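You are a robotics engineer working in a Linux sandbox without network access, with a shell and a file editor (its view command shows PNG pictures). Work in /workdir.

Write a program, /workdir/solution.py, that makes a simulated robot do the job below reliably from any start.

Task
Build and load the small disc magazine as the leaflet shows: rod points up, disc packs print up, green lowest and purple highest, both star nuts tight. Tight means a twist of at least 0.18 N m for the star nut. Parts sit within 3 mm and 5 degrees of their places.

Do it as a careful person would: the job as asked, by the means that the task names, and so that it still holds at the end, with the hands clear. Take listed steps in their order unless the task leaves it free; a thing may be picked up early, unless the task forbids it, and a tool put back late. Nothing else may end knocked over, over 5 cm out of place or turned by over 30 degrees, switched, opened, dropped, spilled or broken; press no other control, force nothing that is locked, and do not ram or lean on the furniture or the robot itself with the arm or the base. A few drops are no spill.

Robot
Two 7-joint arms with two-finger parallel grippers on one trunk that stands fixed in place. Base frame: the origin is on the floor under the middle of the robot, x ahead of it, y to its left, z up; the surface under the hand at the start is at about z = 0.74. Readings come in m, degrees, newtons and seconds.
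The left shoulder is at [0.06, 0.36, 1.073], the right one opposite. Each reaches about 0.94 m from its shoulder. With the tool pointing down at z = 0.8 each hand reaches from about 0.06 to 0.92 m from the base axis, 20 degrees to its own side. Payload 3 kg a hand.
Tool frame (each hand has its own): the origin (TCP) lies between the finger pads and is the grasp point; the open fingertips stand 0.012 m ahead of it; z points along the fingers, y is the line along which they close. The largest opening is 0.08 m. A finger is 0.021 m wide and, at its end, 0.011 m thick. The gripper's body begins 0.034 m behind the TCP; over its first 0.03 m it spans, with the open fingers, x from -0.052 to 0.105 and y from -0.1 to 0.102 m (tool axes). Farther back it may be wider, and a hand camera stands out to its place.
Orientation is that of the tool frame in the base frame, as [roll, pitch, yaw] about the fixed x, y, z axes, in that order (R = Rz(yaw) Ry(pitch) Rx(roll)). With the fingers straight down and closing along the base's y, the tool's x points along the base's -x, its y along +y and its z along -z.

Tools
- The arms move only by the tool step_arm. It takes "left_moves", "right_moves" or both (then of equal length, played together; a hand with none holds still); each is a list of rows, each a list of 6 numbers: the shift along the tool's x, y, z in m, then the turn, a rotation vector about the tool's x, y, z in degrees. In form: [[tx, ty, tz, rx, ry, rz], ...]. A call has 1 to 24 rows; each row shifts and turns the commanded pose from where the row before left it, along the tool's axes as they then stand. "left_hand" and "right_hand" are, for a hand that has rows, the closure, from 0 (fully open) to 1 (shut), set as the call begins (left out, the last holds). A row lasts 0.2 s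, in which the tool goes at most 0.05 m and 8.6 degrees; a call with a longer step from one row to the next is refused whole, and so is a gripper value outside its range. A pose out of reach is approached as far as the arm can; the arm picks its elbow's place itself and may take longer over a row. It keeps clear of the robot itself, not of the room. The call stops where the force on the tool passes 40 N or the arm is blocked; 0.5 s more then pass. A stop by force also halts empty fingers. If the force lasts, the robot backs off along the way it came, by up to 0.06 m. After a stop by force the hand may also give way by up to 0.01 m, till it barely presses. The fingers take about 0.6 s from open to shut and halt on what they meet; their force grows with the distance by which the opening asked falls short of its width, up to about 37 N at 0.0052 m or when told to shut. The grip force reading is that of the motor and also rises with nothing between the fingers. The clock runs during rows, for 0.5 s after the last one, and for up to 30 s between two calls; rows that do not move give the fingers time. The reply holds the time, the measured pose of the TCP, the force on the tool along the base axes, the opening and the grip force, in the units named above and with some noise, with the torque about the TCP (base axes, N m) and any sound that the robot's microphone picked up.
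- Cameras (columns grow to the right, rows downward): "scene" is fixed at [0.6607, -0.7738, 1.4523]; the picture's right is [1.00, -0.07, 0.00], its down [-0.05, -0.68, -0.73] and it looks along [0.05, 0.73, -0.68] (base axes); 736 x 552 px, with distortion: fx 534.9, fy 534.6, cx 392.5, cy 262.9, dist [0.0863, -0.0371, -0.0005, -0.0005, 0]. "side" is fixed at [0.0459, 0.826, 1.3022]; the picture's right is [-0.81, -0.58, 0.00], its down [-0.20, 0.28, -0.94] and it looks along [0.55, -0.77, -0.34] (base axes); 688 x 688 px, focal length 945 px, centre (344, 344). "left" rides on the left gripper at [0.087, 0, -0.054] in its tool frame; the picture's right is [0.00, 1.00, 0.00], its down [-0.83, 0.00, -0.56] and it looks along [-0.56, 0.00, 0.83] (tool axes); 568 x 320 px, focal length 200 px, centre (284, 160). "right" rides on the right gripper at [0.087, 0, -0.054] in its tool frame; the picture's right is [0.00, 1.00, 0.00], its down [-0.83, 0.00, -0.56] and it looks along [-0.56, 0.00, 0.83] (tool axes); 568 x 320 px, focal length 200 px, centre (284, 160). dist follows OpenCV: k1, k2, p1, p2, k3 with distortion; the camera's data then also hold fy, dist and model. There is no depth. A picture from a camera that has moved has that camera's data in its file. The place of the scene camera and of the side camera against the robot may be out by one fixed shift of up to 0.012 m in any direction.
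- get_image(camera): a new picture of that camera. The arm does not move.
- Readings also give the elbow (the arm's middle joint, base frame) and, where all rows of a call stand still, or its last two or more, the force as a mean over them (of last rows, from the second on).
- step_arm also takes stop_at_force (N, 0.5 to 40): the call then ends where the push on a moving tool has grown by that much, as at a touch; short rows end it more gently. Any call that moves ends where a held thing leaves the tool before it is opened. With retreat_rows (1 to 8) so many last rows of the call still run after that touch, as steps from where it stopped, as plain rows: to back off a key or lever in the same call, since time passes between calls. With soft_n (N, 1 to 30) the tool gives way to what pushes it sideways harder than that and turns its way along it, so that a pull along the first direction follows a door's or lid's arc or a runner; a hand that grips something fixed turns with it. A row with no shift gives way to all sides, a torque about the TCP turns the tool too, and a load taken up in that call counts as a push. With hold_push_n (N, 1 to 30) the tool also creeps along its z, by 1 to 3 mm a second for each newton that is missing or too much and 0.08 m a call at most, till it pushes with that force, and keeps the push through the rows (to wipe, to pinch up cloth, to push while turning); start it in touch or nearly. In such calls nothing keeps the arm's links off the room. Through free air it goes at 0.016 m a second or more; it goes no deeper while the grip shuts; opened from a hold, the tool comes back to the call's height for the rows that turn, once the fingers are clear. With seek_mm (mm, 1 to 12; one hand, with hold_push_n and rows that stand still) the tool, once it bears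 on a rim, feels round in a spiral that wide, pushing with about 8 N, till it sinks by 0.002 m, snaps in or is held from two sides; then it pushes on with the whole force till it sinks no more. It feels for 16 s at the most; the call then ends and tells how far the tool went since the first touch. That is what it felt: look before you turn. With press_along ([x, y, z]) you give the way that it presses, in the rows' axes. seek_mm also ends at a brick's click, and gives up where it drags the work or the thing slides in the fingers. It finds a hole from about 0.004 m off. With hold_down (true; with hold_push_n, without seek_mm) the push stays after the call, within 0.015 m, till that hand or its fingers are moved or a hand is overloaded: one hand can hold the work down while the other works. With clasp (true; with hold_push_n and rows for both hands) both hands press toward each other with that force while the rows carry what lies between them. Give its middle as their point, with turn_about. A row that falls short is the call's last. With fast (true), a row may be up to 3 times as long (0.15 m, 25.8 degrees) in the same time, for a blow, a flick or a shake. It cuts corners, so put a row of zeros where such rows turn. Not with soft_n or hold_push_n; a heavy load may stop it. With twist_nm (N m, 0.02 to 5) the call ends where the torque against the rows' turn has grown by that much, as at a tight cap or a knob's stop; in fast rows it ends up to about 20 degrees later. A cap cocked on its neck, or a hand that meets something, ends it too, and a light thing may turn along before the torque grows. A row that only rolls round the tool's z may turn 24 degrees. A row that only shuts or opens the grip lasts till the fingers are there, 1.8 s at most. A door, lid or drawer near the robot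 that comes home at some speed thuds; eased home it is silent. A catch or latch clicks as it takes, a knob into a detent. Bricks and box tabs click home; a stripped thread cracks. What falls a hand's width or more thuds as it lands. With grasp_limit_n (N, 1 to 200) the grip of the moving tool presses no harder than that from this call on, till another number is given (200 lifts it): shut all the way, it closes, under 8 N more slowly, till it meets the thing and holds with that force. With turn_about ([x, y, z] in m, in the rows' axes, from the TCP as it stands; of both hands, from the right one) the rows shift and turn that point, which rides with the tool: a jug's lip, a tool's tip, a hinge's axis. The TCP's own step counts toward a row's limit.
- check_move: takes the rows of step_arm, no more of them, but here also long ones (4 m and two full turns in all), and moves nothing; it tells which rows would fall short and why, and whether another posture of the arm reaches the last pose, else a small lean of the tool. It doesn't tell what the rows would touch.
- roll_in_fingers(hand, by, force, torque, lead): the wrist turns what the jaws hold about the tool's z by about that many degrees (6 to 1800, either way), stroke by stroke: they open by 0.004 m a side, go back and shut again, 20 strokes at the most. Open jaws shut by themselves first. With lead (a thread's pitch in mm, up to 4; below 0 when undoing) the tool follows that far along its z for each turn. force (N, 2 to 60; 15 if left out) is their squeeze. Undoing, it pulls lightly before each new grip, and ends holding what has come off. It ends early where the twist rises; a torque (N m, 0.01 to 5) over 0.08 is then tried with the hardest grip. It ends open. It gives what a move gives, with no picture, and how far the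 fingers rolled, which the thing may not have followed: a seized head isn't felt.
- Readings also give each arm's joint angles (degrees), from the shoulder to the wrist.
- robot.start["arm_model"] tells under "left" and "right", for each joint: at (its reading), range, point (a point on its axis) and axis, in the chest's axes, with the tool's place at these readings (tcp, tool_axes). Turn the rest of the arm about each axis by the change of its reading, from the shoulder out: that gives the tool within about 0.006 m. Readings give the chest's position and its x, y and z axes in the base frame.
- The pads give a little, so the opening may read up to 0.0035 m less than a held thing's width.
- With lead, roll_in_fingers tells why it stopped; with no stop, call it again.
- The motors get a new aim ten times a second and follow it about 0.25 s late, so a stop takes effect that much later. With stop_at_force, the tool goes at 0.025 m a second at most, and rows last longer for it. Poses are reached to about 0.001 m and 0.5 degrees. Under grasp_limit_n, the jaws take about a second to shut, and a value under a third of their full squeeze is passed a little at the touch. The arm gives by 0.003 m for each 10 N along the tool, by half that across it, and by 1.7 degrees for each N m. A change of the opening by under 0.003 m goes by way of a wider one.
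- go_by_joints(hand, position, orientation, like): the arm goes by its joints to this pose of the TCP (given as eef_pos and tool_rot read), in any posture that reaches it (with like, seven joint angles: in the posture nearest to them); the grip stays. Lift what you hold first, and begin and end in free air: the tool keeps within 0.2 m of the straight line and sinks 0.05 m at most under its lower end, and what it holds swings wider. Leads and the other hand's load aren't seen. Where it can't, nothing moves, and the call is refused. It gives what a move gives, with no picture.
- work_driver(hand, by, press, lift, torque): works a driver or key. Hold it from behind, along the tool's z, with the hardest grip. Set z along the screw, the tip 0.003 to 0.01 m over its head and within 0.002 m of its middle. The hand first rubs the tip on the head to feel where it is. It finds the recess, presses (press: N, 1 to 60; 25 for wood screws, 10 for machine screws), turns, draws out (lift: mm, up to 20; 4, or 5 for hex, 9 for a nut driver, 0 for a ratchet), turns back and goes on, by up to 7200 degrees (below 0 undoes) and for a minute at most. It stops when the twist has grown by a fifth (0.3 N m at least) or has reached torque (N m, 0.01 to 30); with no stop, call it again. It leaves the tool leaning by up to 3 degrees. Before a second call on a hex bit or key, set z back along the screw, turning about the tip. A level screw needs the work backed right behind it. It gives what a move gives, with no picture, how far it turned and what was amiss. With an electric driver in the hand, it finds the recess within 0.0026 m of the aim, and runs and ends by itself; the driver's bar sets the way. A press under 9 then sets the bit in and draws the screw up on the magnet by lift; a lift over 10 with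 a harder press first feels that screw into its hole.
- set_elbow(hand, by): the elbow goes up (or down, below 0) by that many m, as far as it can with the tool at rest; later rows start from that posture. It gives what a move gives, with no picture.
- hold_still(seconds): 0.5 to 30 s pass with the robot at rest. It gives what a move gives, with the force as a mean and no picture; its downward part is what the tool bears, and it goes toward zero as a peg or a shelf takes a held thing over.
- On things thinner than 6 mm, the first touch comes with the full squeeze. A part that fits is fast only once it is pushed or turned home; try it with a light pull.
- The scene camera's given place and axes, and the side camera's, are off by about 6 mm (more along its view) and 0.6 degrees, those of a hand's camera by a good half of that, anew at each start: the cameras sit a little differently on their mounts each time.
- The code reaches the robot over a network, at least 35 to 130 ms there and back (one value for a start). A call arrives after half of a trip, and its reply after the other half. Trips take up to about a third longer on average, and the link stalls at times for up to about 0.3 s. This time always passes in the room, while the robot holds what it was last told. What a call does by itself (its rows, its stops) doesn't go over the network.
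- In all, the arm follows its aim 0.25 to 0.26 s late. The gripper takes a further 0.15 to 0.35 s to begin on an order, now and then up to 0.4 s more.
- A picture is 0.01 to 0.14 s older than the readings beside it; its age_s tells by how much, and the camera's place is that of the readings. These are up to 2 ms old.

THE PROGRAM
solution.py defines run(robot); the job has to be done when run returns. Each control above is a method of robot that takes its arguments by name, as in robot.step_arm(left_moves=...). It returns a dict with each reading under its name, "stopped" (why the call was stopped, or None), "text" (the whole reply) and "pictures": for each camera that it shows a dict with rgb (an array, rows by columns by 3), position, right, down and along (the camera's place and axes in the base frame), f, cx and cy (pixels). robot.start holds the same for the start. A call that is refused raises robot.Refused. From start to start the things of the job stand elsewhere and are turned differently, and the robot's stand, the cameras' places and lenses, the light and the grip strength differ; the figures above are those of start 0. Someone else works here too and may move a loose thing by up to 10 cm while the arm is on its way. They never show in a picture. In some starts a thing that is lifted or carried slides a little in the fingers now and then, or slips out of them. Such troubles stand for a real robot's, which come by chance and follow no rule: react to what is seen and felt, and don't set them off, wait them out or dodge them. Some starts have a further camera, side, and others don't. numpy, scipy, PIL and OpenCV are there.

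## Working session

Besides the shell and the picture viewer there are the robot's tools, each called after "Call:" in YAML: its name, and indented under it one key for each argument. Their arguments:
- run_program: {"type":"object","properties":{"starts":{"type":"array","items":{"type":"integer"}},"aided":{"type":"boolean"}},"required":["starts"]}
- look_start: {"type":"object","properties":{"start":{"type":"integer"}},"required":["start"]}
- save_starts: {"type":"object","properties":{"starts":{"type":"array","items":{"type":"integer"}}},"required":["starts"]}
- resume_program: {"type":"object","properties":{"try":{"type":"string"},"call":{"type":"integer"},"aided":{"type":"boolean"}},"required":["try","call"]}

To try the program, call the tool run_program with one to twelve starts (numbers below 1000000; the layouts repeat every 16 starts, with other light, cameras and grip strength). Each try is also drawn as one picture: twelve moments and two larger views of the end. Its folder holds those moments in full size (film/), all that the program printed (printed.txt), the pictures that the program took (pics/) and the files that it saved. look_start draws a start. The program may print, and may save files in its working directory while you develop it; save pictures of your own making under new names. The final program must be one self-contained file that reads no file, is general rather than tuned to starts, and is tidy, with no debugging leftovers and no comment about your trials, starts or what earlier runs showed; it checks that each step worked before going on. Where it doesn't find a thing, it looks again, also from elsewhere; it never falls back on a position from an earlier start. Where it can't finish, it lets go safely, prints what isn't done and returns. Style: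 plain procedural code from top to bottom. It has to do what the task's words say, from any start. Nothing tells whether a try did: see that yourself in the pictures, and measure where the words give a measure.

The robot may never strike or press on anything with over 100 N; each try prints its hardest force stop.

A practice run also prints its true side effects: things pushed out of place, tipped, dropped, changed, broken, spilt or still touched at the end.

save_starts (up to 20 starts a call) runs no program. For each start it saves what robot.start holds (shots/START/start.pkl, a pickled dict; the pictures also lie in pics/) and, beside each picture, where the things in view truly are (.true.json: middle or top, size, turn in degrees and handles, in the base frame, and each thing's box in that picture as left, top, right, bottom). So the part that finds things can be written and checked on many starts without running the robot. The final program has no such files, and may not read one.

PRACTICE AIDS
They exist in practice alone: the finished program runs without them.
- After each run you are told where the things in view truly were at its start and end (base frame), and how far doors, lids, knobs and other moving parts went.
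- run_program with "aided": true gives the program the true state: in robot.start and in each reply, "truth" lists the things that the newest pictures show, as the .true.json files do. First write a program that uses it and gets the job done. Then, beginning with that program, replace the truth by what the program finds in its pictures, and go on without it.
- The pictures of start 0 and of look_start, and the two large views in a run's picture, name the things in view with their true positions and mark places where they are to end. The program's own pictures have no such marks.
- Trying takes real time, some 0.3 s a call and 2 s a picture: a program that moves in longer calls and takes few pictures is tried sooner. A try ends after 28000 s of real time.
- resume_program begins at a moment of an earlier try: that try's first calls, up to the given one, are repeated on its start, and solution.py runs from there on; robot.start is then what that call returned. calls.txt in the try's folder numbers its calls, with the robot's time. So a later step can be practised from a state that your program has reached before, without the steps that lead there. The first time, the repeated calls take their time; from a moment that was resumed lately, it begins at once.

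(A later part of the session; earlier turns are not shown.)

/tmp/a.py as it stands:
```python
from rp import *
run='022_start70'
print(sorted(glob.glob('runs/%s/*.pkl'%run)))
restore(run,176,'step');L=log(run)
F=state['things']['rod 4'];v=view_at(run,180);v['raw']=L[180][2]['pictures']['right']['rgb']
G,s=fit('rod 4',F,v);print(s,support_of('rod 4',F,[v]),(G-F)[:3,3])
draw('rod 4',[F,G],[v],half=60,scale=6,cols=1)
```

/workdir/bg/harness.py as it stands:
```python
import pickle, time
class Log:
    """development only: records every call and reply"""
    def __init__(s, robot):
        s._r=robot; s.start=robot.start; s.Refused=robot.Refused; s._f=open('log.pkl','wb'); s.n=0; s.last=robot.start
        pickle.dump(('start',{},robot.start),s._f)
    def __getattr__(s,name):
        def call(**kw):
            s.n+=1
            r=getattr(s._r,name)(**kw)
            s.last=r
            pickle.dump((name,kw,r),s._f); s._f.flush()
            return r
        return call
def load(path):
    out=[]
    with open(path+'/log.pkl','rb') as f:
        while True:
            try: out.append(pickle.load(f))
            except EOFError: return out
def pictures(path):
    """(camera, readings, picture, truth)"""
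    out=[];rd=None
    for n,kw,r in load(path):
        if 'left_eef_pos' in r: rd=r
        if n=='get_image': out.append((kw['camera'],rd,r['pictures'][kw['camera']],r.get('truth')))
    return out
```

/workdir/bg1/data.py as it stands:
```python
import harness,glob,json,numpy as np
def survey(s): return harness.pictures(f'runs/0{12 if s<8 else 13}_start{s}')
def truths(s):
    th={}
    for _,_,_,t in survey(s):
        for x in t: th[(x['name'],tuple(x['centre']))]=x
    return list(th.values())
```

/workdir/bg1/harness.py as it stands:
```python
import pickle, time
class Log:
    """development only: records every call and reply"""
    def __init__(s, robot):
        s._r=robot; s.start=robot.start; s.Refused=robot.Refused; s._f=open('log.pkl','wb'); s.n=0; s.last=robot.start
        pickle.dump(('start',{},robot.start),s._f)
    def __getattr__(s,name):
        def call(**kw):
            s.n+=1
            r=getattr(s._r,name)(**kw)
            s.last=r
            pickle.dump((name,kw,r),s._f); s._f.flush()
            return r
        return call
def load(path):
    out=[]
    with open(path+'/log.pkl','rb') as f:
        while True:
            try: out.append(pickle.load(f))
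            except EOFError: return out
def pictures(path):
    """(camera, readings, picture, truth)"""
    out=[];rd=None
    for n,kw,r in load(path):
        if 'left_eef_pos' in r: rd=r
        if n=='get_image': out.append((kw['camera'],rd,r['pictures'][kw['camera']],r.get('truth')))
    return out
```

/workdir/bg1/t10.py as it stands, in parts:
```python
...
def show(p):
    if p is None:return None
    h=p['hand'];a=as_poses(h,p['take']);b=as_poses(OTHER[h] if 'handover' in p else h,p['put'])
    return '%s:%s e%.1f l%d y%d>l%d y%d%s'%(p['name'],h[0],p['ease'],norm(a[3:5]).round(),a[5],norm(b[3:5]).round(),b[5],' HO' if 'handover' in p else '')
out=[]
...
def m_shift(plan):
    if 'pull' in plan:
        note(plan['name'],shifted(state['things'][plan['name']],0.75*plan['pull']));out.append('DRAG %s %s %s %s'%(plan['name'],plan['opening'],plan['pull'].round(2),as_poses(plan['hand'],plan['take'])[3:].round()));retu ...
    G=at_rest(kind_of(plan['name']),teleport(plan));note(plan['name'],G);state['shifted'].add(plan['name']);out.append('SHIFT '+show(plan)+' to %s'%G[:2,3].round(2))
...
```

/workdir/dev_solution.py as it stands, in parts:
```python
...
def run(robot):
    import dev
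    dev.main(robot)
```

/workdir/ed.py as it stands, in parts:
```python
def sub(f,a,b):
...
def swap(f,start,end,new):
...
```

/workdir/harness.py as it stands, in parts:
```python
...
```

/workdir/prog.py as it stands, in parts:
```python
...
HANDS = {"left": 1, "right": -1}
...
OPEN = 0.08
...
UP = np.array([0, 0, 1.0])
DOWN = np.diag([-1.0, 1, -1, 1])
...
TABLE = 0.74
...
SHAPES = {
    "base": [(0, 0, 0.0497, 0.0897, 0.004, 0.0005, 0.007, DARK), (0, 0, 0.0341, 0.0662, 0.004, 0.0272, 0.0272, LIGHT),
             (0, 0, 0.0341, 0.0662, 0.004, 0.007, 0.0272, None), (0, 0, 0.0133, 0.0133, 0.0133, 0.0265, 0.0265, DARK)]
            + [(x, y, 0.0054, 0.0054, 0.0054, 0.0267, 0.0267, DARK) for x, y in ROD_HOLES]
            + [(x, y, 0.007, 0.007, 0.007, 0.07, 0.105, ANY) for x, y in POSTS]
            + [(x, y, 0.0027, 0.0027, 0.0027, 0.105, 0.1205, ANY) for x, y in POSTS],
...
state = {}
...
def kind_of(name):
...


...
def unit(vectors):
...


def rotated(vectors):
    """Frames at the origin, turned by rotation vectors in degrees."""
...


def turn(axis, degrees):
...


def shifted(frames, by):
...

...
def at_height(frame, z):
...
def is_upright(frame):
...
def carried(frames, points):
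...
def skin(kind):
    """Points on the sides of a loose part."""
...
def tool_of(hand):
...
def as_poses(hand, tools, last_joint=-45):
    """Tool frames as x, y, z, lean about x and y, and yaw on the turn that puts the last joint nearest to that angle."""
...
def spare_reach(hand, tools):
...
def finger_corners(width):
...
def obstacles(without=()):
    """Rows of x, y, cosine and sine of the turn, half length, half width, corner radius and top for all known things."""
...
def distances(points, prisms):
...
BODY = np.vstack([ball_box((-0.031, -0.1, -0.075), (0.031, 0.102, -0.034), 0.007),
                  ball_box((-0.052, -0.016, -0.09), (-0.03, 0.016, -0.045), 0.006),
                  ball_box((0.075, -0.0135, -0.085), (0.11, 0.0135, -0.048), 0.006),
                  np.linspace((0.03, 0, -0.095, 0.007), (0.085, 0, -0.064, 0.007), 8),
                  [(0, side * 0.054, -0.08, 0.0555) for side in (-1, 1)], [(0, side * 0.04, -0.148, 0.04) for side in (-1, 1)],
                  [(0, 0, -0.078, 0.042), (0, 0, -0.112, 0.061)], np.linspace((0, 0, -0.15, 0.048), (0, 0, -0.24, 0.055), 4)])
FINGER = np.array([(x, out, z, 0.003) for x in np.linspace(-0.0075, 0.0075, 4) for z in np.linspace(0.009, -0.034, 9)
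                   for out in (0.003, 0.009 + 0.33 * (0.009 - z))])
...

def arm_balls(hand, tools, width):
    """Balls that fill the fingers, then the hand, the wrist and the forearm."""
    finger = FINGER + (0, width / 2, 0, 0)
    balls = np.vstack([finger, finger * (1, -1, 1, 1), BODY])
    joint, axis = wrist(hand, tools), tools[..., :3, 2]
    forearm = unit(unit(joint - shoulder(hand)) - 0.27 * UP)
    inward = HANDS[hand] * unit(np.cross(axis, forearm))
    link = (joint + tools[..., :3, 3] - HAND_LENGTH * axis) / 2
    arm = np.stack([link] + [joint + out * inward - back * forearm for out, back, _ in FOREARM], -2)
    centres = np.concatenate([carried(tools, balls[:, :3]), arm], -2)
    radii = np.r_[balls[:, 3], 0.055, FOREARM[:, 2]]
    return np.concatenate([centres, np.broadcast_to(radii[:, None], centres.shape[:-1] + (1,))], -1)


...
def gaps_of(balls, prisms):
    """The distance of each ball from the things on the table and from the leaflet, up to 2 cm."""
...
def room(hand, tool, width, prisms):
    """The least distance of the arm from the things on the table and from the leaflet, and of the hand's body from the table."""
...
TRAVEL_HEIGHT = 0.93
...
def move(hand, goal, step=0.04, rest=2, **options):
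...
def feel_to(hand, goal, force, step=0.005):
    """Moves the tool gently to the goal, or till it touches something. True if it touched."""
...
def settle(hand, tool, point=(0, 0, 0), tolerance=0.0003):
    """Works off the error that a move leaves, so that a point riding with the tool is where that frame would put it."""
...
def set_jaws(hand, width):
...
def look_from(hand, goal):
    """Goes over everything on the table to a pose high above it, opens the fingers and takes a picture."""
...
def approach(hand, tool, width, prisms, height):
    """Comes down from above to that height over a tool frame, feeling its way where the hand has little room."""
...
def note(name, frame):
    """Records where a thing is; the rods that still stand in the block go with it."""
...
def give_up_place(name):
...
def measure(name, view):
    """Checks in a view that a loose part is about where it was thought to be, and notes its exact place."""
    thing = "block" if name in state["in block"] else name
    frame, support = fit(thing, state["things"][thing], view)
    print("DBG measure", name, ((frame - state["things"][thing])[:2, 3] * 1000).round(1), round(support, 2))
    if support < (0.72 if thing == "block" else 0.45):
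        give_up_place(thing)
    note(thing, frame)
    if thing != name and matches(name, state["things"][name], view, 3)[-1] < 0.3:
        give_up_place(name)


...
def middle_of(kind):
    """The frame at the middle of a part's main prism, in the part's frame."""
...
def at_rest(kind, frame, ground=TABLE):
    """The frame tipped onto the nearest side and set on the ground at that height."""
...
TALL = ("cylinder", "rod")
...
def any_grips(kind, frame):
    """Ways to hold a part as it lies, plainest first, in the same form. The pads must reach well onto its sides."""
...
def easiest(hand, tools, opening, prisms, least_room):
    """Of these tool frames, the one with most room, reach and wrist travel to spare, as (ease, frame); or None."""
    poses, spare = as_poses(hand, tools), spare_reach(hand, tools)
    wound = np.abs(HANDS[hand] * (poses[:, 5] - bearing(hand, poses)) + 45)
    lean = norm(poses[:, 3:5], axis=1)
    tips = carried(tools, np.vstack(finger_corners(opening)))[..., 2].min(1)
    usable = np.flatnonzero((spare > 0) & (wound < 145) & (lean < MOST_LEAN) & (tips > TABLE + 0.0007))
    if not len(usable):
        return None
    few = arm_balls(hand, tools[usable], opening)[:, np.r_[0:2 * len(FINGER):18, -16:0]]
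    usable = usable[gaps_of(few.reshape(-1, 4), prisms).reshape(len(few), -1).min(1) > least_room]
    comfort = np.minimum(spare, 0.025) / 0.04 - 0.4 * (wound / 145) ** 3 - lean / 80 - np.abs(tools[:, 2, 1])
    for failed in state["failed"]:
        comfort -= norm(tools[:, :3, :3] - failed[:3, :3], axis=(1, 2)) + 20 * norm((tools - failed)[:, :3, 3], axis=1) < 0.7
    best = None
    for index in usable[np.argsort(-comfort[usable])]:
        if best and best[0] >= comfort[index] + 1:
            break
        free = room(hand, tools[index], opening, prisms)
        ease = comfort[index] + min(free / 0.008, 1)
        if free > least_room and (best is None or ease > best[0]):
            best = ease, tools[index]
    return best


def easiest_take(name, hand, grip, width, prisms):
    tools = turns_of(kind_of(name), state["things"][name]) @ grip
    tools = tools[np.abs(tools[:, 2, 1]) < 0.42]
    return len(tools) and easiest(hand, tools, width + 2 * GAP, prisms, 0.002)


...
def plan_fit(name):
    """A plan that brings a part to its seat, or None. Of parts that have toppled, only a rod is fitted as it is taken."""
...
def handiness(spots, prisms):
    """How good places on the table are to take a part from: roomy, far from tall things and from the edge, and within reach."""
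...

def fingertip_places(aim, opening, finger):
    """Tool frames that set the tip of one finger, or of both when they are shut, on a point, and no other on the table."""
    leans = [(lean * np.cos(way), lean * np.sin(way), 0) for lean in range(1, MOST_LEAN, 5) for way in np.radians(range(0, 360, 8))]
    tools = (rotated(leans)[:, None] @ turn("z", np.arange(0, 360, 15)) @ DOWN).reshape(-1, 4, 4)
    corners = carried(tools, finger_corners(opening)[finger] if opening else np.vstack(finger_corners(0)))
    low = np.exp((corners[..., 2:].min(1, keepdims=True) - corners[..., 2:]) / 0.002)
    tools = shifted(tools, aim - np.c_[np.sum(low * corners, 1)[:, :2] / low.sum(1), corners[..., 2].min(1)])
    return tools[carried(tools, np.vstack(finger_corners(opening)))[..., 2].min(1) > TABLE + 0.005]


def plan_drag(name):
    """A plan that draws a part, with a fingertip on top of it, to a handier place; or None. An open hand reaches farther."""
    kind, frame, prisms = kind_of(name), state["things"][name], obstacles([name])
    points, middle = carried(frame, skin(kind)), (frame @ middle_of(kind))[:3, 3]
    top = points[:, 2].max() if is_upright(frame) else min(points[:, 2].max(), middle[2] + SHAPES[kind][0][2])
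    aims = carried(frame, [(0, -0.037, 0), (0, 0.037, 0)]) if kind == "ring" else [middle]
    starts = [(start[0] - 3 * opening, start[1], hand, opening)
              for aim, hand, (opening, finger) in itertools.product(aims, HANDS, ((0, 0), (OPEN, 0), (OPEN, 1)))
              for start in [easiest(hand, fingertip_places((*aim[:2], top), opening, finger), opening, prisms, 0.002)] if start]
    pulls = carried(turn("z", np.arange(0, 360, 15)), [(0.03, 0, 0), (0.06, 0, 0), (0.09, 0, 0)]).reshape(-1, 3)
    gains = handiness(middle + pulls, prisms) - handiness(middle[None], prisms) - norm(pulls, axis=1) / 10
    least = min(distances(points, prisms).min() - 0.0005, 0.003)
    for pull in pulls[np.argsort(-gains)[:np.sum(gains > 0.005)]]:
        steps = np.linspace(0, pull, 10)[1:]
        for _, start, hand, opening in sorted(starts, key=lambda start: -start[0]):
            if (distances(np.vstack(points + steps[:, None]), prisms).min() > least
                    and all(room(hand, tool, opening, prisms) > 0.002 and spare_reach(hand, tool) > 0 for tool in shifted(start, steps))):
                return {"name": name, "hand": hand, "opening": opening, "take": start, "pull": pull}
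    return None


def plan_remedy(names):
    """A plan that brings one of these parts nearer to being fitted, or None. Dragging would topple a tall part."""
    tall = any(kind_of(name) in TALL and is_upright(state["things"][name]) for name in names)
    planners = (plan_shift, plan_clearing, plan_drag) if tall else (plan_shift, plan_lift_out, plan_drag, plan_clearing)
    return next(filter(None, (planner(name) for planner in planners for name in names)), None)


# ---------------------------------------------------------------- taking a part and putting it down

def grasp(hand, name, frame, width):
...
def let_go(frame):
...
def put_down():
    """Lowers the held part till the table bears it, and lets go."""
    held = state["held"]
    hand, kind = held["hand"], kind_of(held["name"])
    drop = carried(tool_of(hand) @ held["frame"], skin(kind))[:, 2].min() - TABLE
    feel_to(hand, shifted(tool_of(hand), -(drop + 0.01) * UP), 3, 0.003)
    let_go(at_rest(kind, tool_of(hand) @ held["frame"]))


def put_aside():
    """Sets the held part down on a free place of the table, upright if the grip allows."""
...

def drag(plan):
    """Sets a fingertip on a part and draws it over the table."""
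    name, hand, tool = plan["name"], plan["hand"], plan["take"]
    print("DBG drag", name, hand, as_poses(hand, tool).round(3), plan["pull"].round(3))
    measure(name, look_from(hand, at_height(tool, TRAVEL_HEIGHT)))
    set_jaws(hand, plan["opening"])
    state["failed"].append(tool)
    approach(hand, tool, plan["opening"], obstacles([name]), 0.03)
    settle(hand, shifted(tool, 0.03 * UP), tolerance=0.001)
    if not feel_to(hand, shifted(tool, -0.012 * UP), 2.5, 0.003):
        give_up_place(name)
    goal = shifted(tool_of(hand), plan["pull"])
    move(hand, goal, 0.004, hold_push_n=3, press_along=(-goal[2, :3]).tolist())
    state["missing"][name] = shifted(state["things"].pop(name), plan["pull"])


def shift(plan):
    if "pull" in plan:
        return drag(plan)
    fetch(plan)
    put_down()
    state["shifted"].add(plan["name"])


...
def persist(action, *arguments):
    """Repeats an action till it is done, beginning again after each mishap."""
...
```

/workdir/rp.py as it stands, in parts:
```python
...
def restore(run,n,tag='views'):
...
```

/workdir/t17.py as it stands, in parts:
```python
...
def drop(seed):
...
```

View /workdir/v/a.png

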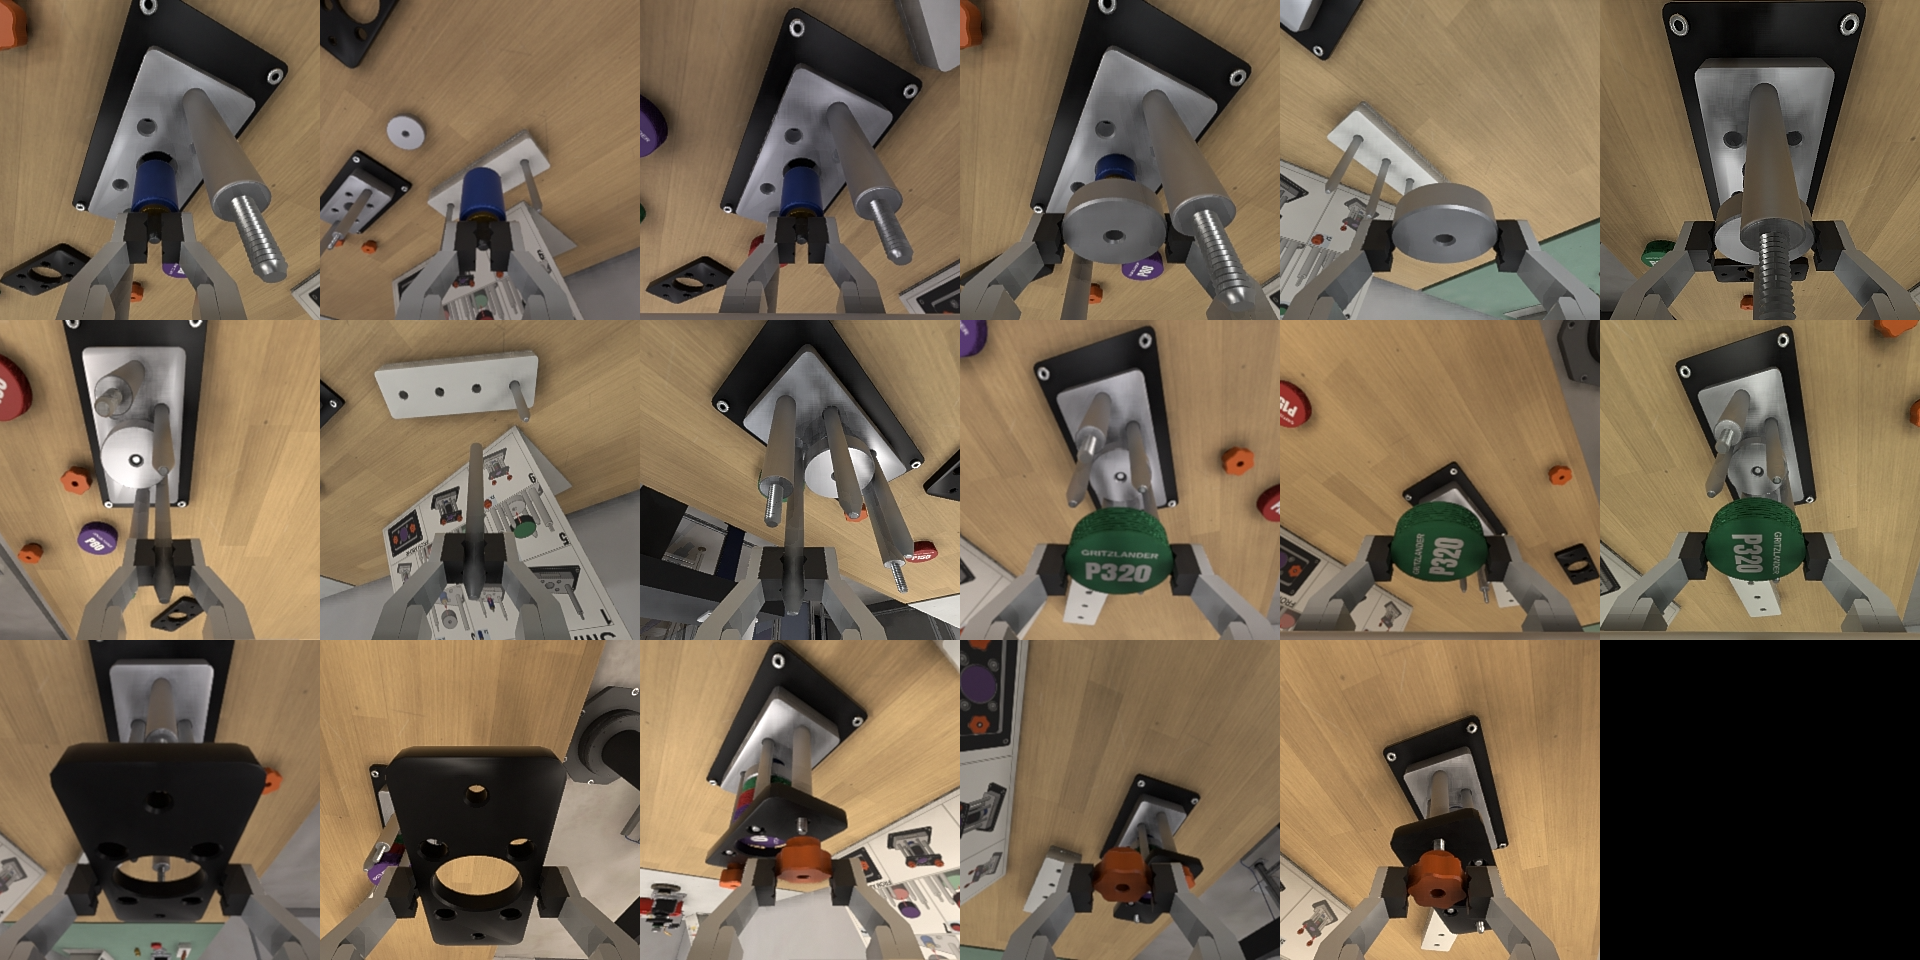

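```bash
cd /workdir && cp /tmp/a.py x.py && python x.py; ps aux | grep t17 | head -3; cat v/r3.txt | cut -c1-250 | tail -n +10
```

```text
['runs/022_start70/log.pkl', 'runs/022_start70/step_117.pkl', 'runs/022_start70/step_134.pkl', 'runs/022_start70/step_176.pkl', 'runs/022_start70/step_184.pkl', 'runs/022_start70/step_221.pkl', 'runs/022_start70/step_257.pkl', 'runs/022_start70/step_292.pkl', 'runs/022_start70/step_325.pkl', 'runs/022_start70/step_36.pkl', 'runs/022_start70/step_63.pkl', 'runs/022_start70/step_95.pkl', 'runs/022_start70/views_147.pkl', 'runs/022_start70/views_160.pkl', 'runs/022_start70/views_199.pkl', 'runs/022_start70/views_212.pkl', 'runs/022_start70/views_236.pkl', 'runs/022_start70/views_249.pkl', 'runs/022_start70/views_272.pkl', 'runs/022_start70/views_284.pkl', 'runs/022_start70/views_307.pkl', 'runs/022_start70/views_319.pkl', 'runs/022_start70/views_340.pkl']
0.6989247311827957 0.41935483870967744 [0.0006 0.0029 0.    ]
agent     6767  0.0  0.0   4320  2648 ?        S    14:21   0:00 grep t17
9 1 on7 [0.01 0.08] [-1.   0.1] 25 DRAG rod 3 0.08 [-0.09  0.02  0.  ] [-29. -28. 135.]; rod 3:l e0.7 l0 y-185>l0 y59 HO
10 3 on27 [0.04 0.24] [0. 1.] 1 rod 1:l e0.0 l20 y89>l0 y135 HO
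```

View /workdir/v/a.png

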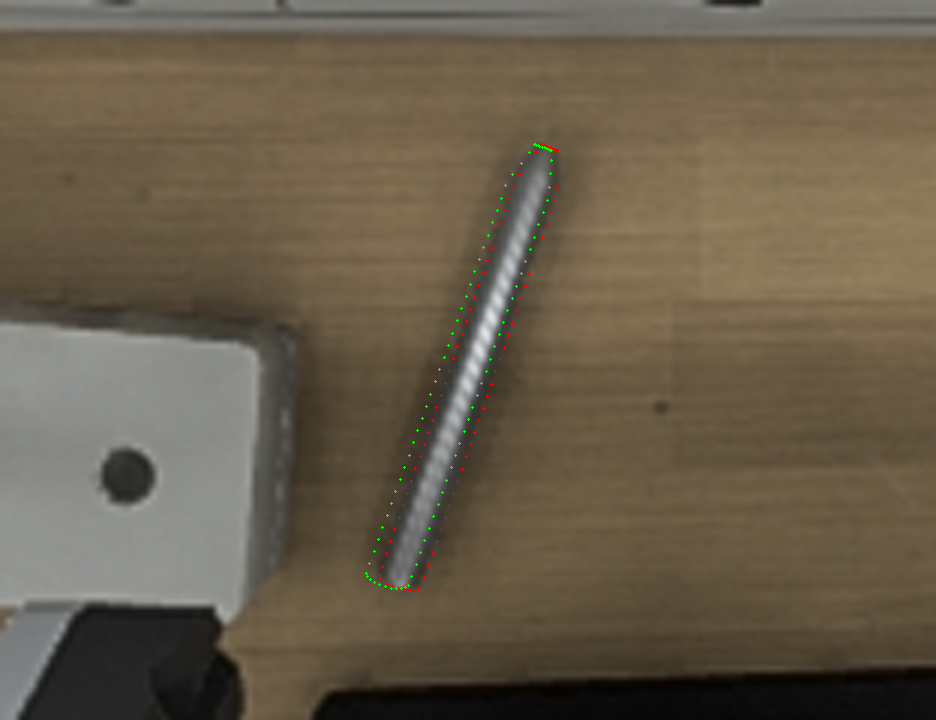

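```bash
cd /workdir && pkill -f t17.py; cat > x.py <<'EOF'
from t17 import *
import cProfile,pstats
name,k,how=drop(11);print(name,k,how,((state['things'][name]@middle_of('rod'))-state['things']['base'])[:3,2:])
t0=time.time();g=any_grips('rod',state['things'][name]);print(len(g),time.time()-t0)
cProfile.run('p=plan_fit(name)','/tmp/prof');print(show(p));pstats.Stats('/tmp/prof').sort_stats('cumtime').print_stats(14)
cProfile.run('p=plan_drag(name)','/tmp/prof');pstats.Stats('/tmp/prof').sort_stats('cumtime').print_stats(10)
EOF
OMP_NUM_THREADS=1 python x.py | cut -c1-150 | grep -v "^$"
```

```text
rod 2 0 on27 [[-0.803  0.036]
 [-0.595  0.117]
 [-1.     0.032]]
1430 0.33801770210266113
None
Mon Dec 21 14:21:42 2026    /tmp/prof
         3172032 function calls in 13.769 seconds
   Ordered by: cumulative time
   List reduced from 163 to 14 due to restriction <14>
   ncalls  tottime  percall  cumtime  percall filename:lineno(function)
        1    0.000    0.000   13.769   13.769 {built-in method builtins.exec}
        1    0.000    0.000   13.769   13.769 <string>:1(<module>)
        1    0.001    0.001   13.769   13.769 /workdir/prog.py:1212(plan_fit)
     3336    0.151    0.000   11.762    0.004 /workdir/prog.py:1154(easiest_take)
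     3354    0.428    0.000   11.438    0.003 /workdir/prog.py:1129(easiest)
        1    0.018    0.018    9.771    9.771 /workdir/prog.py:1196(plan_handover)
     3372    0.265    0.000    3.881    0.001 /workdir/prog.py:567(gaps_of)
     1276    0.026    0.000    3.732    0.003 /workdir/prog.py:575(room)
     3372    0.800    0.000    3.684    0.001 /workdir/prog.py:548(arm_balls)
        1    0.059    0.059    3.602    3.602 /workdir/prog.py:1167(plan_move)
     3372    1.110    0.000    3.257    0.001 /workdir/prog.py:353(distances)
     6726    0.194    0.000    2.178    0.000 /workdir/prog.py:195(wrist)
     3372    0.645    0.000    2.145    0.001 /workdir/prog.py:346(offsets)
Mon Dec 21 14:21:53 2026    /tmp/prof
         1052414 function calls in 10.597 seconds
   Ordered by: cumulative time
   List reduced from 146 to 10 due to restriction <10>
   ncalls  tottime  percall  cumtime  percall filename:lineno(function)
        1    0.000    0.000   10.597   10.597 {built-in method builtins.exec}
        1    0.000    0.000   10.597   10.597 <string>:1(<module>)
        1    0.005    0.005   10.597   10.597 /workdir/prog.py:1311(plan_drag)
        6    0.068    0.011   10.352    1.725 /workdir/prog.py:1129(easiest)
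     2681    0.049    0.000    7.595    0.003 /workdir/prog.py:575(room)
     2687    0.302    0.000    6.068    0.002 /workdir/prog.py:567(gaps_of)
     2690    1.862    0.001    5.440    0.002 /workdir/prog.py:353(distances)
     2687    0.979    0.000    3.983    0.001 /workdir/prog.py:548(arm_balls)
     2690    1.118    0.000    3.575    0.001 /workdir/prog.py:346(offsets)
     2690    2.457    0.001    2.457    0.001 /workdir/prog.py:133(outside)
```

```bash
cd /workdir && cat > /tmp/e4.py <<'EOF'
from ed import *
swap('p5.py','    few = arm_balls(hand, tools[usable], opening)','def easiest_take(','''    few = arm_balls(hand, tools[usable], opening, np.r_[0:2 * len(FINGER):9, -len(BODY):0:23, -9:0])
    most_room = np.zeros(len(tools))
    most_room[usable] = gaps_of(few.reshape(-1, 4), prisms).reshape(len(few), -1).min(1)
    comfort = np.minimum(spare, 0.025) / 0.04 - 0.4 * (wound / 145) ** 3 - lean / 80 - np.abs(tools[:, 2, 1])
    for failed in state["failed"]:
        comfort -= norm(tools[:, :3, :3] - failed[:3, :3], axis=(1, 2)) + 20 * norm((tools - failed)[:, :3, 3], axis=1) < 0.7
    most_ease, best = comfort + np.minimum(most_room / 0.008, 1), None
    for index in sorted(np.flatnonzero(most_room > least_room), key=lambda index: -most_ease[index]):
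        if best and best[0] >= most_ease[index]:
            break
        free = room(hand, tools[index], opening, prisms)
        ease = comfort[index] + min(free / 0.008, 1)
        if free > least_room and (best is None or ease > best[0]):
            best = ease, tools[index]
    return best


''')
sub('p3.py','''def arm_balls(hand, tools, width):
    """Balls that fill the fingers, then the hand, the wrist and the forearm."""
    finger = FINGER + (0, width / 2, 0, 0)
    balls = np.vstack([finger, finger * (1, -1, 1, 1), BODY])''','''def arm_balls(hand, tools, width, chosen=slice(None)):
    """Balls that fill the fingers and the hand (or the chosen ones of them), then the wrist and the forearm."""
    finger = FINGER + (0, width / 2, 0, 0)
    balls = np.vstack([finger, finger * (1, -1, 1, 1), BODY])[chosen]''')
swap('p5.py','def fingertip_places(','def plan_remedy(','''def fingertip_places(aim, opening, finger):
    """Tool frames that set the tip of one finger, or of both when they are shut, on a point, and no other on the table."""
    leans = [(x, y, 0) for x in range(-49, 50, 7) for y in range(-49, 50, 7)]
    tools = (rotated(leans)[:, None] @ turn("z", np.arange(0, 360, 15)) @ DOWN).reshape(-1, 4, 4)
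    corners = carried(tools, finger_corners(opening)[finger] if opening else np.vstack(finger_corners(0)))
    low = np.exp((corners[..., 2:].min(1, keepdims=True) - corners[..., 2:]) / 0.002)
    tools = shifted(tools, aim - np.c_[np.sum(low * corners, 1)[:, :2] / low.sum(1), corners[..., 2].min(1)])
    return tools[carried(tools, np.vstack(finger_corners(opening)))[..., 2].min(1) > TABLE + 0.0025]


def contacts(kind, frame, pull):
    """Where a fingertip can be set to move a part that way, as (point, free run): on its top, or behind it if it would roll."""
    middle, radius = (frame @ middle_of(kind))[:3, 3], SHAPES[kind][0][2]
    across = np.cross(frame[:3, 2], UP)
    if kind in TALL and norm(across) > 0.5 and abs(unit(pull) @ unit(across)) > 0.3:
        behind = -np.sign(pull @ across) * unit(across) * (radius + 0.016) - 0.4 * radius * UP
        alongs = (0, -0.025, 0.025) if kind == "rod" else (0,)
        return [(middle + along * frame[:3, 2] + behind, 0.01) for along in alongs if abs(unit(pull) @ unit(across)) > 0.8]
    top = carried(frame, skin(kind))[:, 2].max()
    aims = carried(frame, [(0, -0.037, 0), (0, 0.037, 0)]) if kind == "ring" else [middle]
    return [(np.r_[aim[:2], top if is_upright(frame) else min(top, middle[2] + radius)], 0) for aim in aims]


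def plan_drag(name):
    """A plan that moves a part over the table with a fingertip, to a handier place; or None. An open hand reaches farther."""
    kind, frame, prisms = kind_of(name), state["things"][name], obstacles([name])
    points, middle = carried(frame, skin(kind)), (frame @ middle_of(kind))[:3, 3]

    @functools.cache
    def starts(aim, run):
        found = [(start[0] - 3 * opening, start[1], hand, opening)
                 for hand, (opening, finger) in itertools.product(HANDS, ((0, 0), (OPEN, 0), (OPEN, 1)))
                 for start in [easiest(hand, fingertip_places(aim, opening, finger), opening, obstacles() if run else prisms, 0.002)] if start]
        return sorted(found, key=lambda start: -start[0])

    pulls = carried(turn("z", np.arange(0, 360, 15)), [(0.03, 0, 0), (0.06, 0, 0), (0.09, 0, 0)]).reshape(-1, 3)
    gains = handiness(middle + pulls, prisms) - handiness(middle[None], prisms) - norm(pulls, axis=1) / 10
    least = min(distances(points, prisms).min() - 0.0005, 0.003)
    for pull in pulls[np.argsort(-gains)[:np.sum(gains > 0.005)]]:
        clear = distances(np.vstack(points + np.linspace(0, pull, 10)[:, None]), prisms).min() > least
        for aim, run in contacts(kind, frame, pull) if clear else ():
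            stroke = pull + run * unit(pull)
            for _, start, hand, opening in starts(tuple(aim), run):
                if all(room(hand, tool, opening, prisms) > 0.002 and spare_reach(hand, tool) > 0 for tool in shifted(start, np.linspace(0, stroke, 10))):
                    return {"name": name, "hand": hand, "opening": opening, "take": start, "pull": stroke, "on top": not run}
    return None


''')
swap('p6.py','def drag(plan):','def shift(plan)','''def drag(plan):
    """Sets a fingertip on a part, or behind it, and moves it over the table."""
    name, hand, tool = plan["name"], plan["hand"], plan["take"]
    print("DBG drag", name, hand, as_poses(hand, tool).round(3), plan["pull"].round(3), plan["opening"], plan["on top"])
    measure(name, look_from(hand, at_height(tool, TRAVEL_HEIGHT)))
    set_jaws(hand, plan["opening"])
    state["failed"].append(tool)
    approach(hand, tool, plan["opening"], obstacles([name]), 0.03)
    settle(hand, shifted(tool, 0.03 * UP), tolerance=0.001)
    if feel_to(hand, shifted(tool, -0.012 * plan["on top"] * UP), 2.5, 0.003) != plan["on top"]:
        give_up_place(name)
    goal = shifted(tool_of(hand), plan["pull"])
    state["missing"][name] = shifted(state["things"].pop(name), plan["pull"])
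    if plan["on top"]:
        move(hand, goal, 0.004, hold_push_n=3, press_along=(-goal[2, :3]).tolist())
    else:
        feel_to(hand, goal, 6, 0.003)


''')
sub('p4.py','''    if support < (0.72 if thing == "block" else 0.45):
        give_up_place(thing)
    note(thing, frame)''','''    if support < (0.72 if thing == "block" else 0.45):
        give_up_place(thing)
    if is_upright(frame):
        note(thing, frame)
    elif norm((frame - state["things"][thing])[:3, 3]) > 0.006:
        give_up_place(thing)''')
sub('p4.py','"""Checks in a view that a loose part is about where it was thought to be, and notes its exact place."""','"""Checks in a view that a loose part is about where it was thought to be, and notes the exact place of an upright one."""')
sub('p6.py','''    let_go(at_rest(kind, tool_of(hand) @ held["frame"]))
''','''    let_go(at_rest(kind, tool_of(hand) @ held["frame"]))
    if not is_upright(state["things"][held["name"]]):
        state["missing"][held["name"]] = state["things"].pop(held["name"])
''')
sub('t10.py',"out.append('DRAG %s %s %s %s'%(","out.append(('DRAG' if plan['on top'] else 'SWEEP')+' %s %s %s %s'%(")
EOF
python /tmp/e4.py && ./mk.sh && cat > bgrun.sh <<'EOF'
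#!/bin/sh
# bgrun.sh dir outfile script args...
d=$1; o=$2; shift; shift
mkdir -p $d; cp prog.py t1?.py t2?.py rp.py data.py harness.py $d/ 2>/dev/null; cd $d; for x in v runs shots cases; do ln -sfn ../$x $x; done
OMP_NUM_THREADS=1 nohup python "$@" > ../v/$o 2>&1 &
EOF
chmod +x bgrun.sh; ./bgrun.sh bg1 r3.txt t17.py 11 48; cat > x.py <<'EOF'
from t10 import *
import rp
for n in (134,176):
    rp.restore('022_start70',176,'step');state['failed']=[];out.clear();t0=time.time()
    if n==134:state['in block'].add('rod 1');note('block',state['things']['block'])
    try:persist(do_step,2)
    except Stuck as e:out.append(str(e))
    print(round(time.time()-t0),out)
EOF
OMP_NUM_THREADS=1 python x.py; cat v/r3.txt | cut -c1-250
```

```text
73 ['SHIFT rod 2:l e2.9 l15 y-51>l15 y-50 to [0.75 0.32]', 'SHIFT rod 1:l e2.9 l15 y-31>l15 y-70 to [0.6  0.06]', 'SWEEP rod 4 0.08 [-0.   -0.04  0.  ] [  14.  -28. -195.]', 'SWEEP rod 4 0.08 [ 0.01 -0.04  0.  ] [  0. -28. 180.]', 'There is no way to take the rod.']
53 ['SHIFT rod 2:l e2.9 l15 y-51>l15 y-70 to [0.6  0.06]', 'SWEEP rod 4 0.08 [-0.   -0.04  0.  ] [  14.  -28. -195.]', 'SWEEP rod 4 0.08 [ 0.01 -0.04  0.  ] [  0. -28. 180.]', 'There is no way to take the rod.']
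11 0 on27 [0.04 0.12] [-0.8 -0.6] 109 SHIFT rod 3:l e3.2 l0 y-60>l0 y-50 to [0.71 0.38]; SHIFT rod 4:l e3.2 l0 y-60>l0 y-70 to [0.6  0.21]; SHIFT nut 2:l e-0.8 l31 y-206>l30 y-130 to [0.61 0.09]; rod 2:l e-0.1 l12 y-143>l0 y90 HO
```

```bash
cd /workdir && cat slides2.py | head -30; ls runs | sed 's/_start.*//' | uniq -c | tr '\n' ' '; for d in runs/01[3-9]* runs/02*; do f=$d/dbg.txt; [ -f $f ] || f=$d/printed.txt; n=$(grep -c "slipped" $f); i=$(grep -c INJECT $f); [ $n -gt 0 ] && echo $d $n $i $(grep "slipped" $f | sed 's/.*The //; s/ slipped.*//' | tr '\n' ','); done; cat v/r3.txt | cut -c1-250
```

```text
import sys,numpy as np
from harness import load
from scipy.spatial.transform import Rotation as R
np.set_printoptions(suppress=True,linewidth=200,precision=1)
def fr(rd,h): return np.array(rd[h+'_eef_pos']),R.from_euler('xyz',rd[h+'_tool_rot'],degrees=True).as_matrix()
for p in sys.argv[1:]:
    L=load(p); ref={}; out=[]
    for i,(n,kw,r) in enumerate(L):
        if n!='step_arm' or not r.get('truth'): continue
        for h in ('left','right'):
            T,M=fr(r,h)
            if kw.get(h+'_hand')==1.0 and r[h+'_width']>0.004:
                d,t=min([(np.linalg.norm(np.array(t['centre'])[:2]-T[:2]),t) for t in r['truth'] if 'block' not in t['name']],key=lambda x:x[0])
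                ref[h]=[t['name'],(np.array(t['centre'])-T)@M*1000,i,r[h+'_width'],np.zeros(3),t['tilt']]
            elif h+'_hand' in kw: ref.pop(h,None)
            elif h in ref:
                nm,l0,i0,w,last,t0=ref[h]
                if r[h+'_width']<w-0.003: out.append('%d %s LOST'%(i,nm[:9])); ref.pop(h); continue
                C=[t for t in r['truth'] if t['name']==nm]
                if not C: continue
                t=min(C,key=lambda t:np.linalg.norm((np.array(t['centre'])-T)@M*1000-l0))
                loc=(np.array(t['centre'])-T)@M*1000-l0
                if np.linalg.norm((loc-last)[[0,2]])>2.0: out.append('%d(+%d) %s %s t%s%s'%(i,i-i0,nm[:9],loc,t['tilt'],' F' if 'stop_at_force' in kw else '')); ref[h][4]=loc
    print(p[5:],' | '.join(out))
      1 002       1 003       1 004       1 005       1 006       1 007       1 008       1 009       1 010       1 011       8 012       8 013       4 014       1 015       1 016       4 017      12 018       1 019      12 020       1 021      12 022 runs/020_start49 3 3 cylinder,nut 1,rod 2,
runs/020_start53 2 2 cylinder,ring,
runs/020_start54 2 1 cylinder,cylinder,
runs/020_start55 1 1 rod 3,
runs/020_start56 5 4 plate,green,nut 2,rod 3,rod 3,
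runs/020_start60 1 1 cylinder,
runs/020_start62 2 1 rod 4,rod 4,
runs/022_start64 3 0 purple,ring,ring,
runs/022_start65 2 0 plate,nut 2,
runs/022_start70 1 0 rod 4,
runs/022_start72 1 0 purple,
runs/022_start75 3 0 plate,plate,nut 2,
11 0 on27 [0.04 0.12] [-0.8 -0.6] 109 SHIFT rod 3:l e3.2 l0 y-60>l0 y-50 to [0.71 0.38]; SHIFT rod 4:l e3.2 l0 y-60>l0 y-70 to [0.6  0.21]; SHIFT nut 2:l e-0.8 l31 y-206>l30 y-130 to [0.61 0.09]; rod 2:l e-0.1 l12 y-143>l0 y90 HO
12 2 on27 [0.01 0.13] [ 0.9 -0.4] 14 DRAG rod 2 0.08 [-0.09  0.02  0.  ] [ 14. -42.  75.]; rod 2:l e1.4 l4 y-26>l0 y45 HO
```

```bash
cd /workdir && OMP_NUM_THREADS=1 python slides2.py runs/018* runs/020* runs/022* 2>&1 | cut -c1-420
```

```text
018_start32 64 lift cyli LOST
018_start34 172(+1) guide rod [ 0.1 -0.8 12.9] t0 | 173 guide rod LOST
018_start36 
018_start38 
018_start39 
018_start41 387 coarse di LOST
018_start42 95(+6) lift cyli [ 0.9 -0.6  2. ] t0 F | 178 guide rod LOST
018_start43 
018_start44 206 guide rod LOST
018_start45 51(+3) fine disc [-4.7 -0.1  5. ] t1
018_start46 
018_start47 
020_start48 373(+14) star nut [ 1.5  0.5 21.4] t0 | 374(+15) star nut [ 2.4  0.1 56.4] t0 | 397(+11) star nut [ 1.1 -0.8 19.6] t0 | 398(+12) star nut [ 2.3 -0.8 55.9] t0 | 400(+14) star nut [-228.9  338.   179.9] t0
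020_start49 
020_start50 
020_start51 
020_start52 376(+14) star nut [ 1.  -0.3 21.2] t0 | 377(+15) star nut [ 1.1 -0.2 57.1] t0 | 379(+17) star nut [-228.8  437.4  174.6] t0
020_start53 
020_start54 166(+2) lift cyli [ 0.9 -0.2 34.6] t99 | 167 lift cyli LOST | 264(+7) lift cyli [-0.1 -0.3  2.7] t92 | 324(+7) lift cyli [0.6 0.1 3.6] t93 | 368(+8) lift cyli [-1.4 -0.3 15.3] t90
020_start55 
020_start56 261(+13) guide rod [-1.7  1.3 -1. ] t2 F | 284(+36) guide rod [0.5 1.3 0.5] t1 F | 289(+41) guide rod [-1.3  0.6 -0.7] t1 F | 325(+77) guide rod [0.2 1.  0.8] t0 F | 330(+82) guide rod [-2.5  1.3  0.1] t2 F | 346 guide rod LOST | 389 guide rod LOST
020_start57 148(+3) lift plat [ 0.4 -0.1  3.2] t6 | 332(+1) guide rod [ 3.9  0.3 17.4] t1 | 334(+3) guide rod [-9.5  9.4 18.6] t21 | 338(+7) guide rod [-13.9  14.9  17.7] t29 | 344(+13) guide rod [-24.1  16.   15.4] t42 F
020_start60 
020_start62 340 guide rod LOST
022_start64 424 coarse di LOST | 483 ring plat LOST | 511 ring plat LOST | 591(+19) star nut [ 1.  -1.1 21.6] t0 | 592(+20) star nut [ 2.5 -2.4 54. ] t0 | 626(+22) star nut [ 0.6 -0.3 22.4] t0 | 627(+23) star nut [ 1.3  1.7 56.9] t0 | 629(+25) star nut [-229.8  339.2  177.1] t0
022_start65 111 lift plat LOST | 205 star nut LOST | 526(+22) star nut [ 1.4  1.3 19.9] t0 | 527(+23) star nut [ 1.4  0.6 54.9] t0 | 556(+19) star nut [ 0.2  0.6 19.1] t0 | 557(+20) star nut [ 1.   0.1 55.9] t0 | 559(+22) star nut [-229.1 -195.6  176.4] t0
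022_start66 375(+22) star nut [-0.2 -0.1 20.8] t0 | 376(+23) star nut [ 0.8 -0.2 55.4] t0 | 412(+22) star nut [ 0.8 -0.6 21.4] t0 | 413(+23) star nut [ 2.   0.  54.6] t0 | 415(+25) star nut [-228.5 -298.4  179. ] t0
022_start67 353(+21) star nut [-0.1 -0.5 20.9] t0 | 354(+22) star nut [-0.5 -0.4 55.9] t0 | 367(+4) star nut [-0.1  0.5  3.4] t0 | 403(+40) star nut [ 1.2 -0.   5.4] t5 F | 430(+67) star nut [-1.2 -0.3  5. ] t6 F | 452(+89) star nut [-1.5 -1.1  7. ] t6 | 478(+4) star nut [ 0.4 -0.5  3.5] t0 | 524(+50) star nut [-1.2 -0.7  4.7] t4 F | 557(+83) star nut [-2.3 -0.6  6.9] t6 F | 627(+18) star nut [ 0.3 -0.7 19.1] t0 | 62
022_start68 502(+22) star nut [-0.5 -0.4 20.9] t0 | 503(+23) star nut [ 0.8  0.7 56.2] t0 | 505(+25) star nut [-231.3  437.9  173.3] t0 | 516(+36) star nut [-102.3  448.4  211.8] t0 | 518(+38) star nut [-232.2  437.   172.6] t0 | 531(+17) star nut [ 0.6 -1.2 20.5] t0 | 532(+18) star nut [ 2.2 -0.3 54.5] t0 | 534(+20) star nut [-230.8 -297.4  179. ] t0
022_start69 101(+4) ring plat [0.1 0.2 2.5] t3 | 406(+14) star nut [ 0.5  0.1 20.1] t0 | 407(+15) star nut [ 0.4  0.5 54.8] t0 | 409(+17) star nut [-228.4  437.3  180.2] t0 | 410(+18) star nut [-230.6  437.   178.3] t0 | 441(+22) star nut [-0.6 -0.5 20.9] t0 | 442(+23) star nut [-0.1 -0.8 56.3] t0 | 444(+25) star nut [-230.7 -298.2  176.7] t0
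022_start70 134 guide rod LOST
022_start71 459(+22) star nut [ 0.1  0.1 20.4] t0 | 460(+23) star nut [ 0.6 -0.2 55.7] t0 | 496(+22) star nut [ 0.3 -0.2 21.8] t0 | 497(+23) star nut [ 0.5  0.7 57.5] t0 | 499(+25) star nut [-228.9  239.6  175.9] t0
022_start72 377 coarse di LOST | 488(+13) star nut [ 0.  -0.4 18.1] t0 | 489(+14) star nut [-1.4 -1.3 54.5] t0 | 491(+16) star nut [-229.8  336.1  179.3] t0 | 523(+19) star nut [ 0.6  0.2 20.1] t0 | 524(+20) star nut [ 0.4 -1.1 56.5] t0 | 526(+22) star nut [-229.6 -394.2  178.4] t0 | 526(+51) star nut [-231.3  335.1  177.8] t0
022_start73 567(+13) star nut [-2.7  0.9 19.1] t0 | 568(+14) star nut [-3.2  0.5 56. ] t0 | 599(+20) star nut [ 1.7 -0.4 19.5] t0 | 600(+21) star nut [ 2.   0.3 56.3] t0 | 602(+23) star nut [-226.8  239.7  176.7] t0
022_start74 394(+22) star nut [-0.2  0.6 20.1] t0 | 395(+23) star nut [ 0.9  0.9 56.9] t0 | 431(+18) star nut [ 0.2  0.6 21.1] t0 | 432(+19) star nut [ 1.5  1.4 54.4] t0 | 434(+21) star nut [-227.1  389.7  179.4] t0
022_start75 90 lift plat LOST | 114 lift plat LOST | 546(+16) star nut [-0.1 -0.5 20.8] t0 | 547(+17) star nut [ 0.1 -0.2 56. ] t0 | 557(+1) star nut [ 0.4 -0.3  3.9] t0 | 606(+50) star nut [ 0.2 -0.2  6.1] t0 F | 613(+57) star nut [ 2.4 -0.5  4.7] t2 F | 664(+108) star nut [ 1.1 -0.2  6.5] t0 F | 667 star nut LOST | 717(+20) star nut [-0.1  0.2 21.6] t0 | 718(+21) star nut [ 0.2 -0.3 55. ] t0 | 720(+23) star nut [-2
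```

```bash
cd /workdir && cat > x.py <<'EOF'
from harness import load
import numpy as np
BY=[-.03,.17,.07,-.03,.07,.07,-.03,-.13,-.03,-.13,.02,.02,-.03,-.03,.02,.07]
for run,n in (('018_start34',173),('018_start42',178),('018_start44',206),('020_start55',111),('020_start56',346),('020_start56',389),('020_start57',347),('020_start62',340),('022_start70',134)):
    L=load('runs/'+run);s=int(run[-2:])%16
    rd=L[n][2];rd0=L[n-1][2] if 'left_eef_pos' in L[n-1][2] else L[n-2][2]
    print(run,n,'base y',BY[s],'tcp before',rd0['left_eef_pos'],'after',rd.get('left_eef_pos'),rd.get('stopped'))
    for j in range(n,min(n+14,len(L))):
        T=[(t['centre'],t['yaw'],t['tilt']) for t in L[j][2].get('truth') or [] if t['name']=='guide rod' and t['tilt']>3]
        if T and j in(n,n+1,min(n+13,len(L)-1)):print('    ',j,T)
EOF
python x.py | cut -c1-250;cat v/r3.txt | cut -c1-250
```

```text
018_start34 173 base y 0.07 tcp before [0.8024, 0.3345, 0.8588] after [0.8015, 0.3353, 0.9813] stopped in row 5 (left hand): the held thing left the tool; the commanded pose is now the measured one
     173 [([0.807, 0.349, 0.813], -79.0, 17)]
     174 [([0.807, 0.349, 0.813], -79.0, 17)]
     186 [([0.807, 0.349, 0.813], -79.0, 16)]
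018_start42 178 base y 0.02 tcp before [0.7971, 0.2631, 0.8576] after [0.7965, 0.2649, 0.9795] None
     178 [([0.745, 0.249, 0.765], -100.0, 108)]
     179 [([0.743, 0.253, 0.762], 155.0, 109)]
     191 [([0.68, 0.302, 0.745], 149.0, 90)]
018_start44 206 base y -0.03 tcp before [0.7173, 0.1394, 0.8584] after [0.7157, 0.1388, 0.9796] stopped in row 5 (left hand): the held thing left the tool; the commanded pose is now the measured one
     206 [([0.775, 0.153, 0.762], -27.0, 112)]
     207 [([0.775, 0.153, 0.762], -27.0, 112)]
     219 [([0.775, 0.153, 0.762], -27.0, 112)]
020_start55 111 base y -0.13 tcp before [0.7476, -0.1046, 0.8719] after [0.7477, -0.1046, 0.872] None
     111 [([0.698, -0.095, 0.773], -96.0, 90)]
     112 [([0.698, -0.095, 0.773], -96.0, 90)]
     124 [([0.698, -0.095, 0.773], -96.0, 90)]
020_start56 346 base y -0.03 tcp before [0.7484, -0.0559, 0.9044] after [0.6642, 0.2017, 0.8698] stopped in row 22 (left hand): the held thing left the tool; the commanded pose is now the measured one
     346 [([0.693, 0.181, 0.745], -2.0, 90)]
     347 [([0.693, 0.181, 0.745], -2.0, 90)]
     359 [([0.693, 0.181, 0.745], -2.0, 90)]
020_start56 389 base y -0.03 tcp before [0.6951, 0.1774, 0.7899] after [0.6395, 0.0019, 0.9997] None
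     389 [([0.634, -0.092, 0.756], 27.0, 102)]
     390 [([0.633, -0.109, 0.745], 0.0, 90)]
     402 [([0.633, -0.109, 0.745], 0.0, 90)]
020_start57 347 base y -0.13 tcp before [0.5046, 0.419, 1.0512] after [0.5046, 0.419, 1.0512] None
     347 [([0.699, -0.055, 0.753], -68.0, 90)]
     348 [([0.699, -0.055, 0.753], -68.0, 90)]
     360 [([0.699, -0.055, 0.753], -68.0, 90)]
020_start62 340 base y 0.02 tcp before [0.6895, 0.3904, 0.8533] after [0.6561, 0.1196, 0.9541] stopped in row 17 (left hand): the held thing left the tool; the commanded pose is now the measured one
     340 [([0.643, 0.226, 0.745], 2.0, 90)]
     341 [([0.643, 0.226, 0.745], 2.0, 90)]
     353 [([0.643, 0.226, 0.745], 2.0, 90)]
022_start70 134 base y -0.03 tcp before [0.8556, 0.2258, 0.9616] after [0.7483, -0.0052, 0.9596] stopped in row 15 (left hand): the held thing left the tool; the commanded pose is now the measured one
     134 [([0.857, 0.02, 0.745], -110.0, 90)]
     135 [([0.857, 0.02, 0.745], -110.0, 90)]
     147 [([0.857, 0.02, 0.745], -110.0, 90)]
11 0 on27 [0.04 0.12] [-0.8 -0.6] 109 SHIFT rod 3:l e3.2 l0 y-60>l0 y-50 to [0.71 0.38]; SHIFT rod 4:l e3.2 l0 y-60>l0 y-70 to [0.6  0.21]; SHIFT nut 2:l e-0.8 l31 y-206>l30 y-130 to [0.61 0.09]; rod 2:l e-0.1 l12 y-143>l0 y90 HO
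12 2 on27 [0.01 0.13] [ 0.9 -0.4] 14 DRAG rod 2 0.08 [-0.09  0.02  0.  ] [ 14. -42.  75.]; rod 2:l e1.4 l4 y-26>l0 y45 HO
13 3 on17 [0.05 0.02] [ 0.4 -0.9] 53 STUCK There is no way to take the rod.
```

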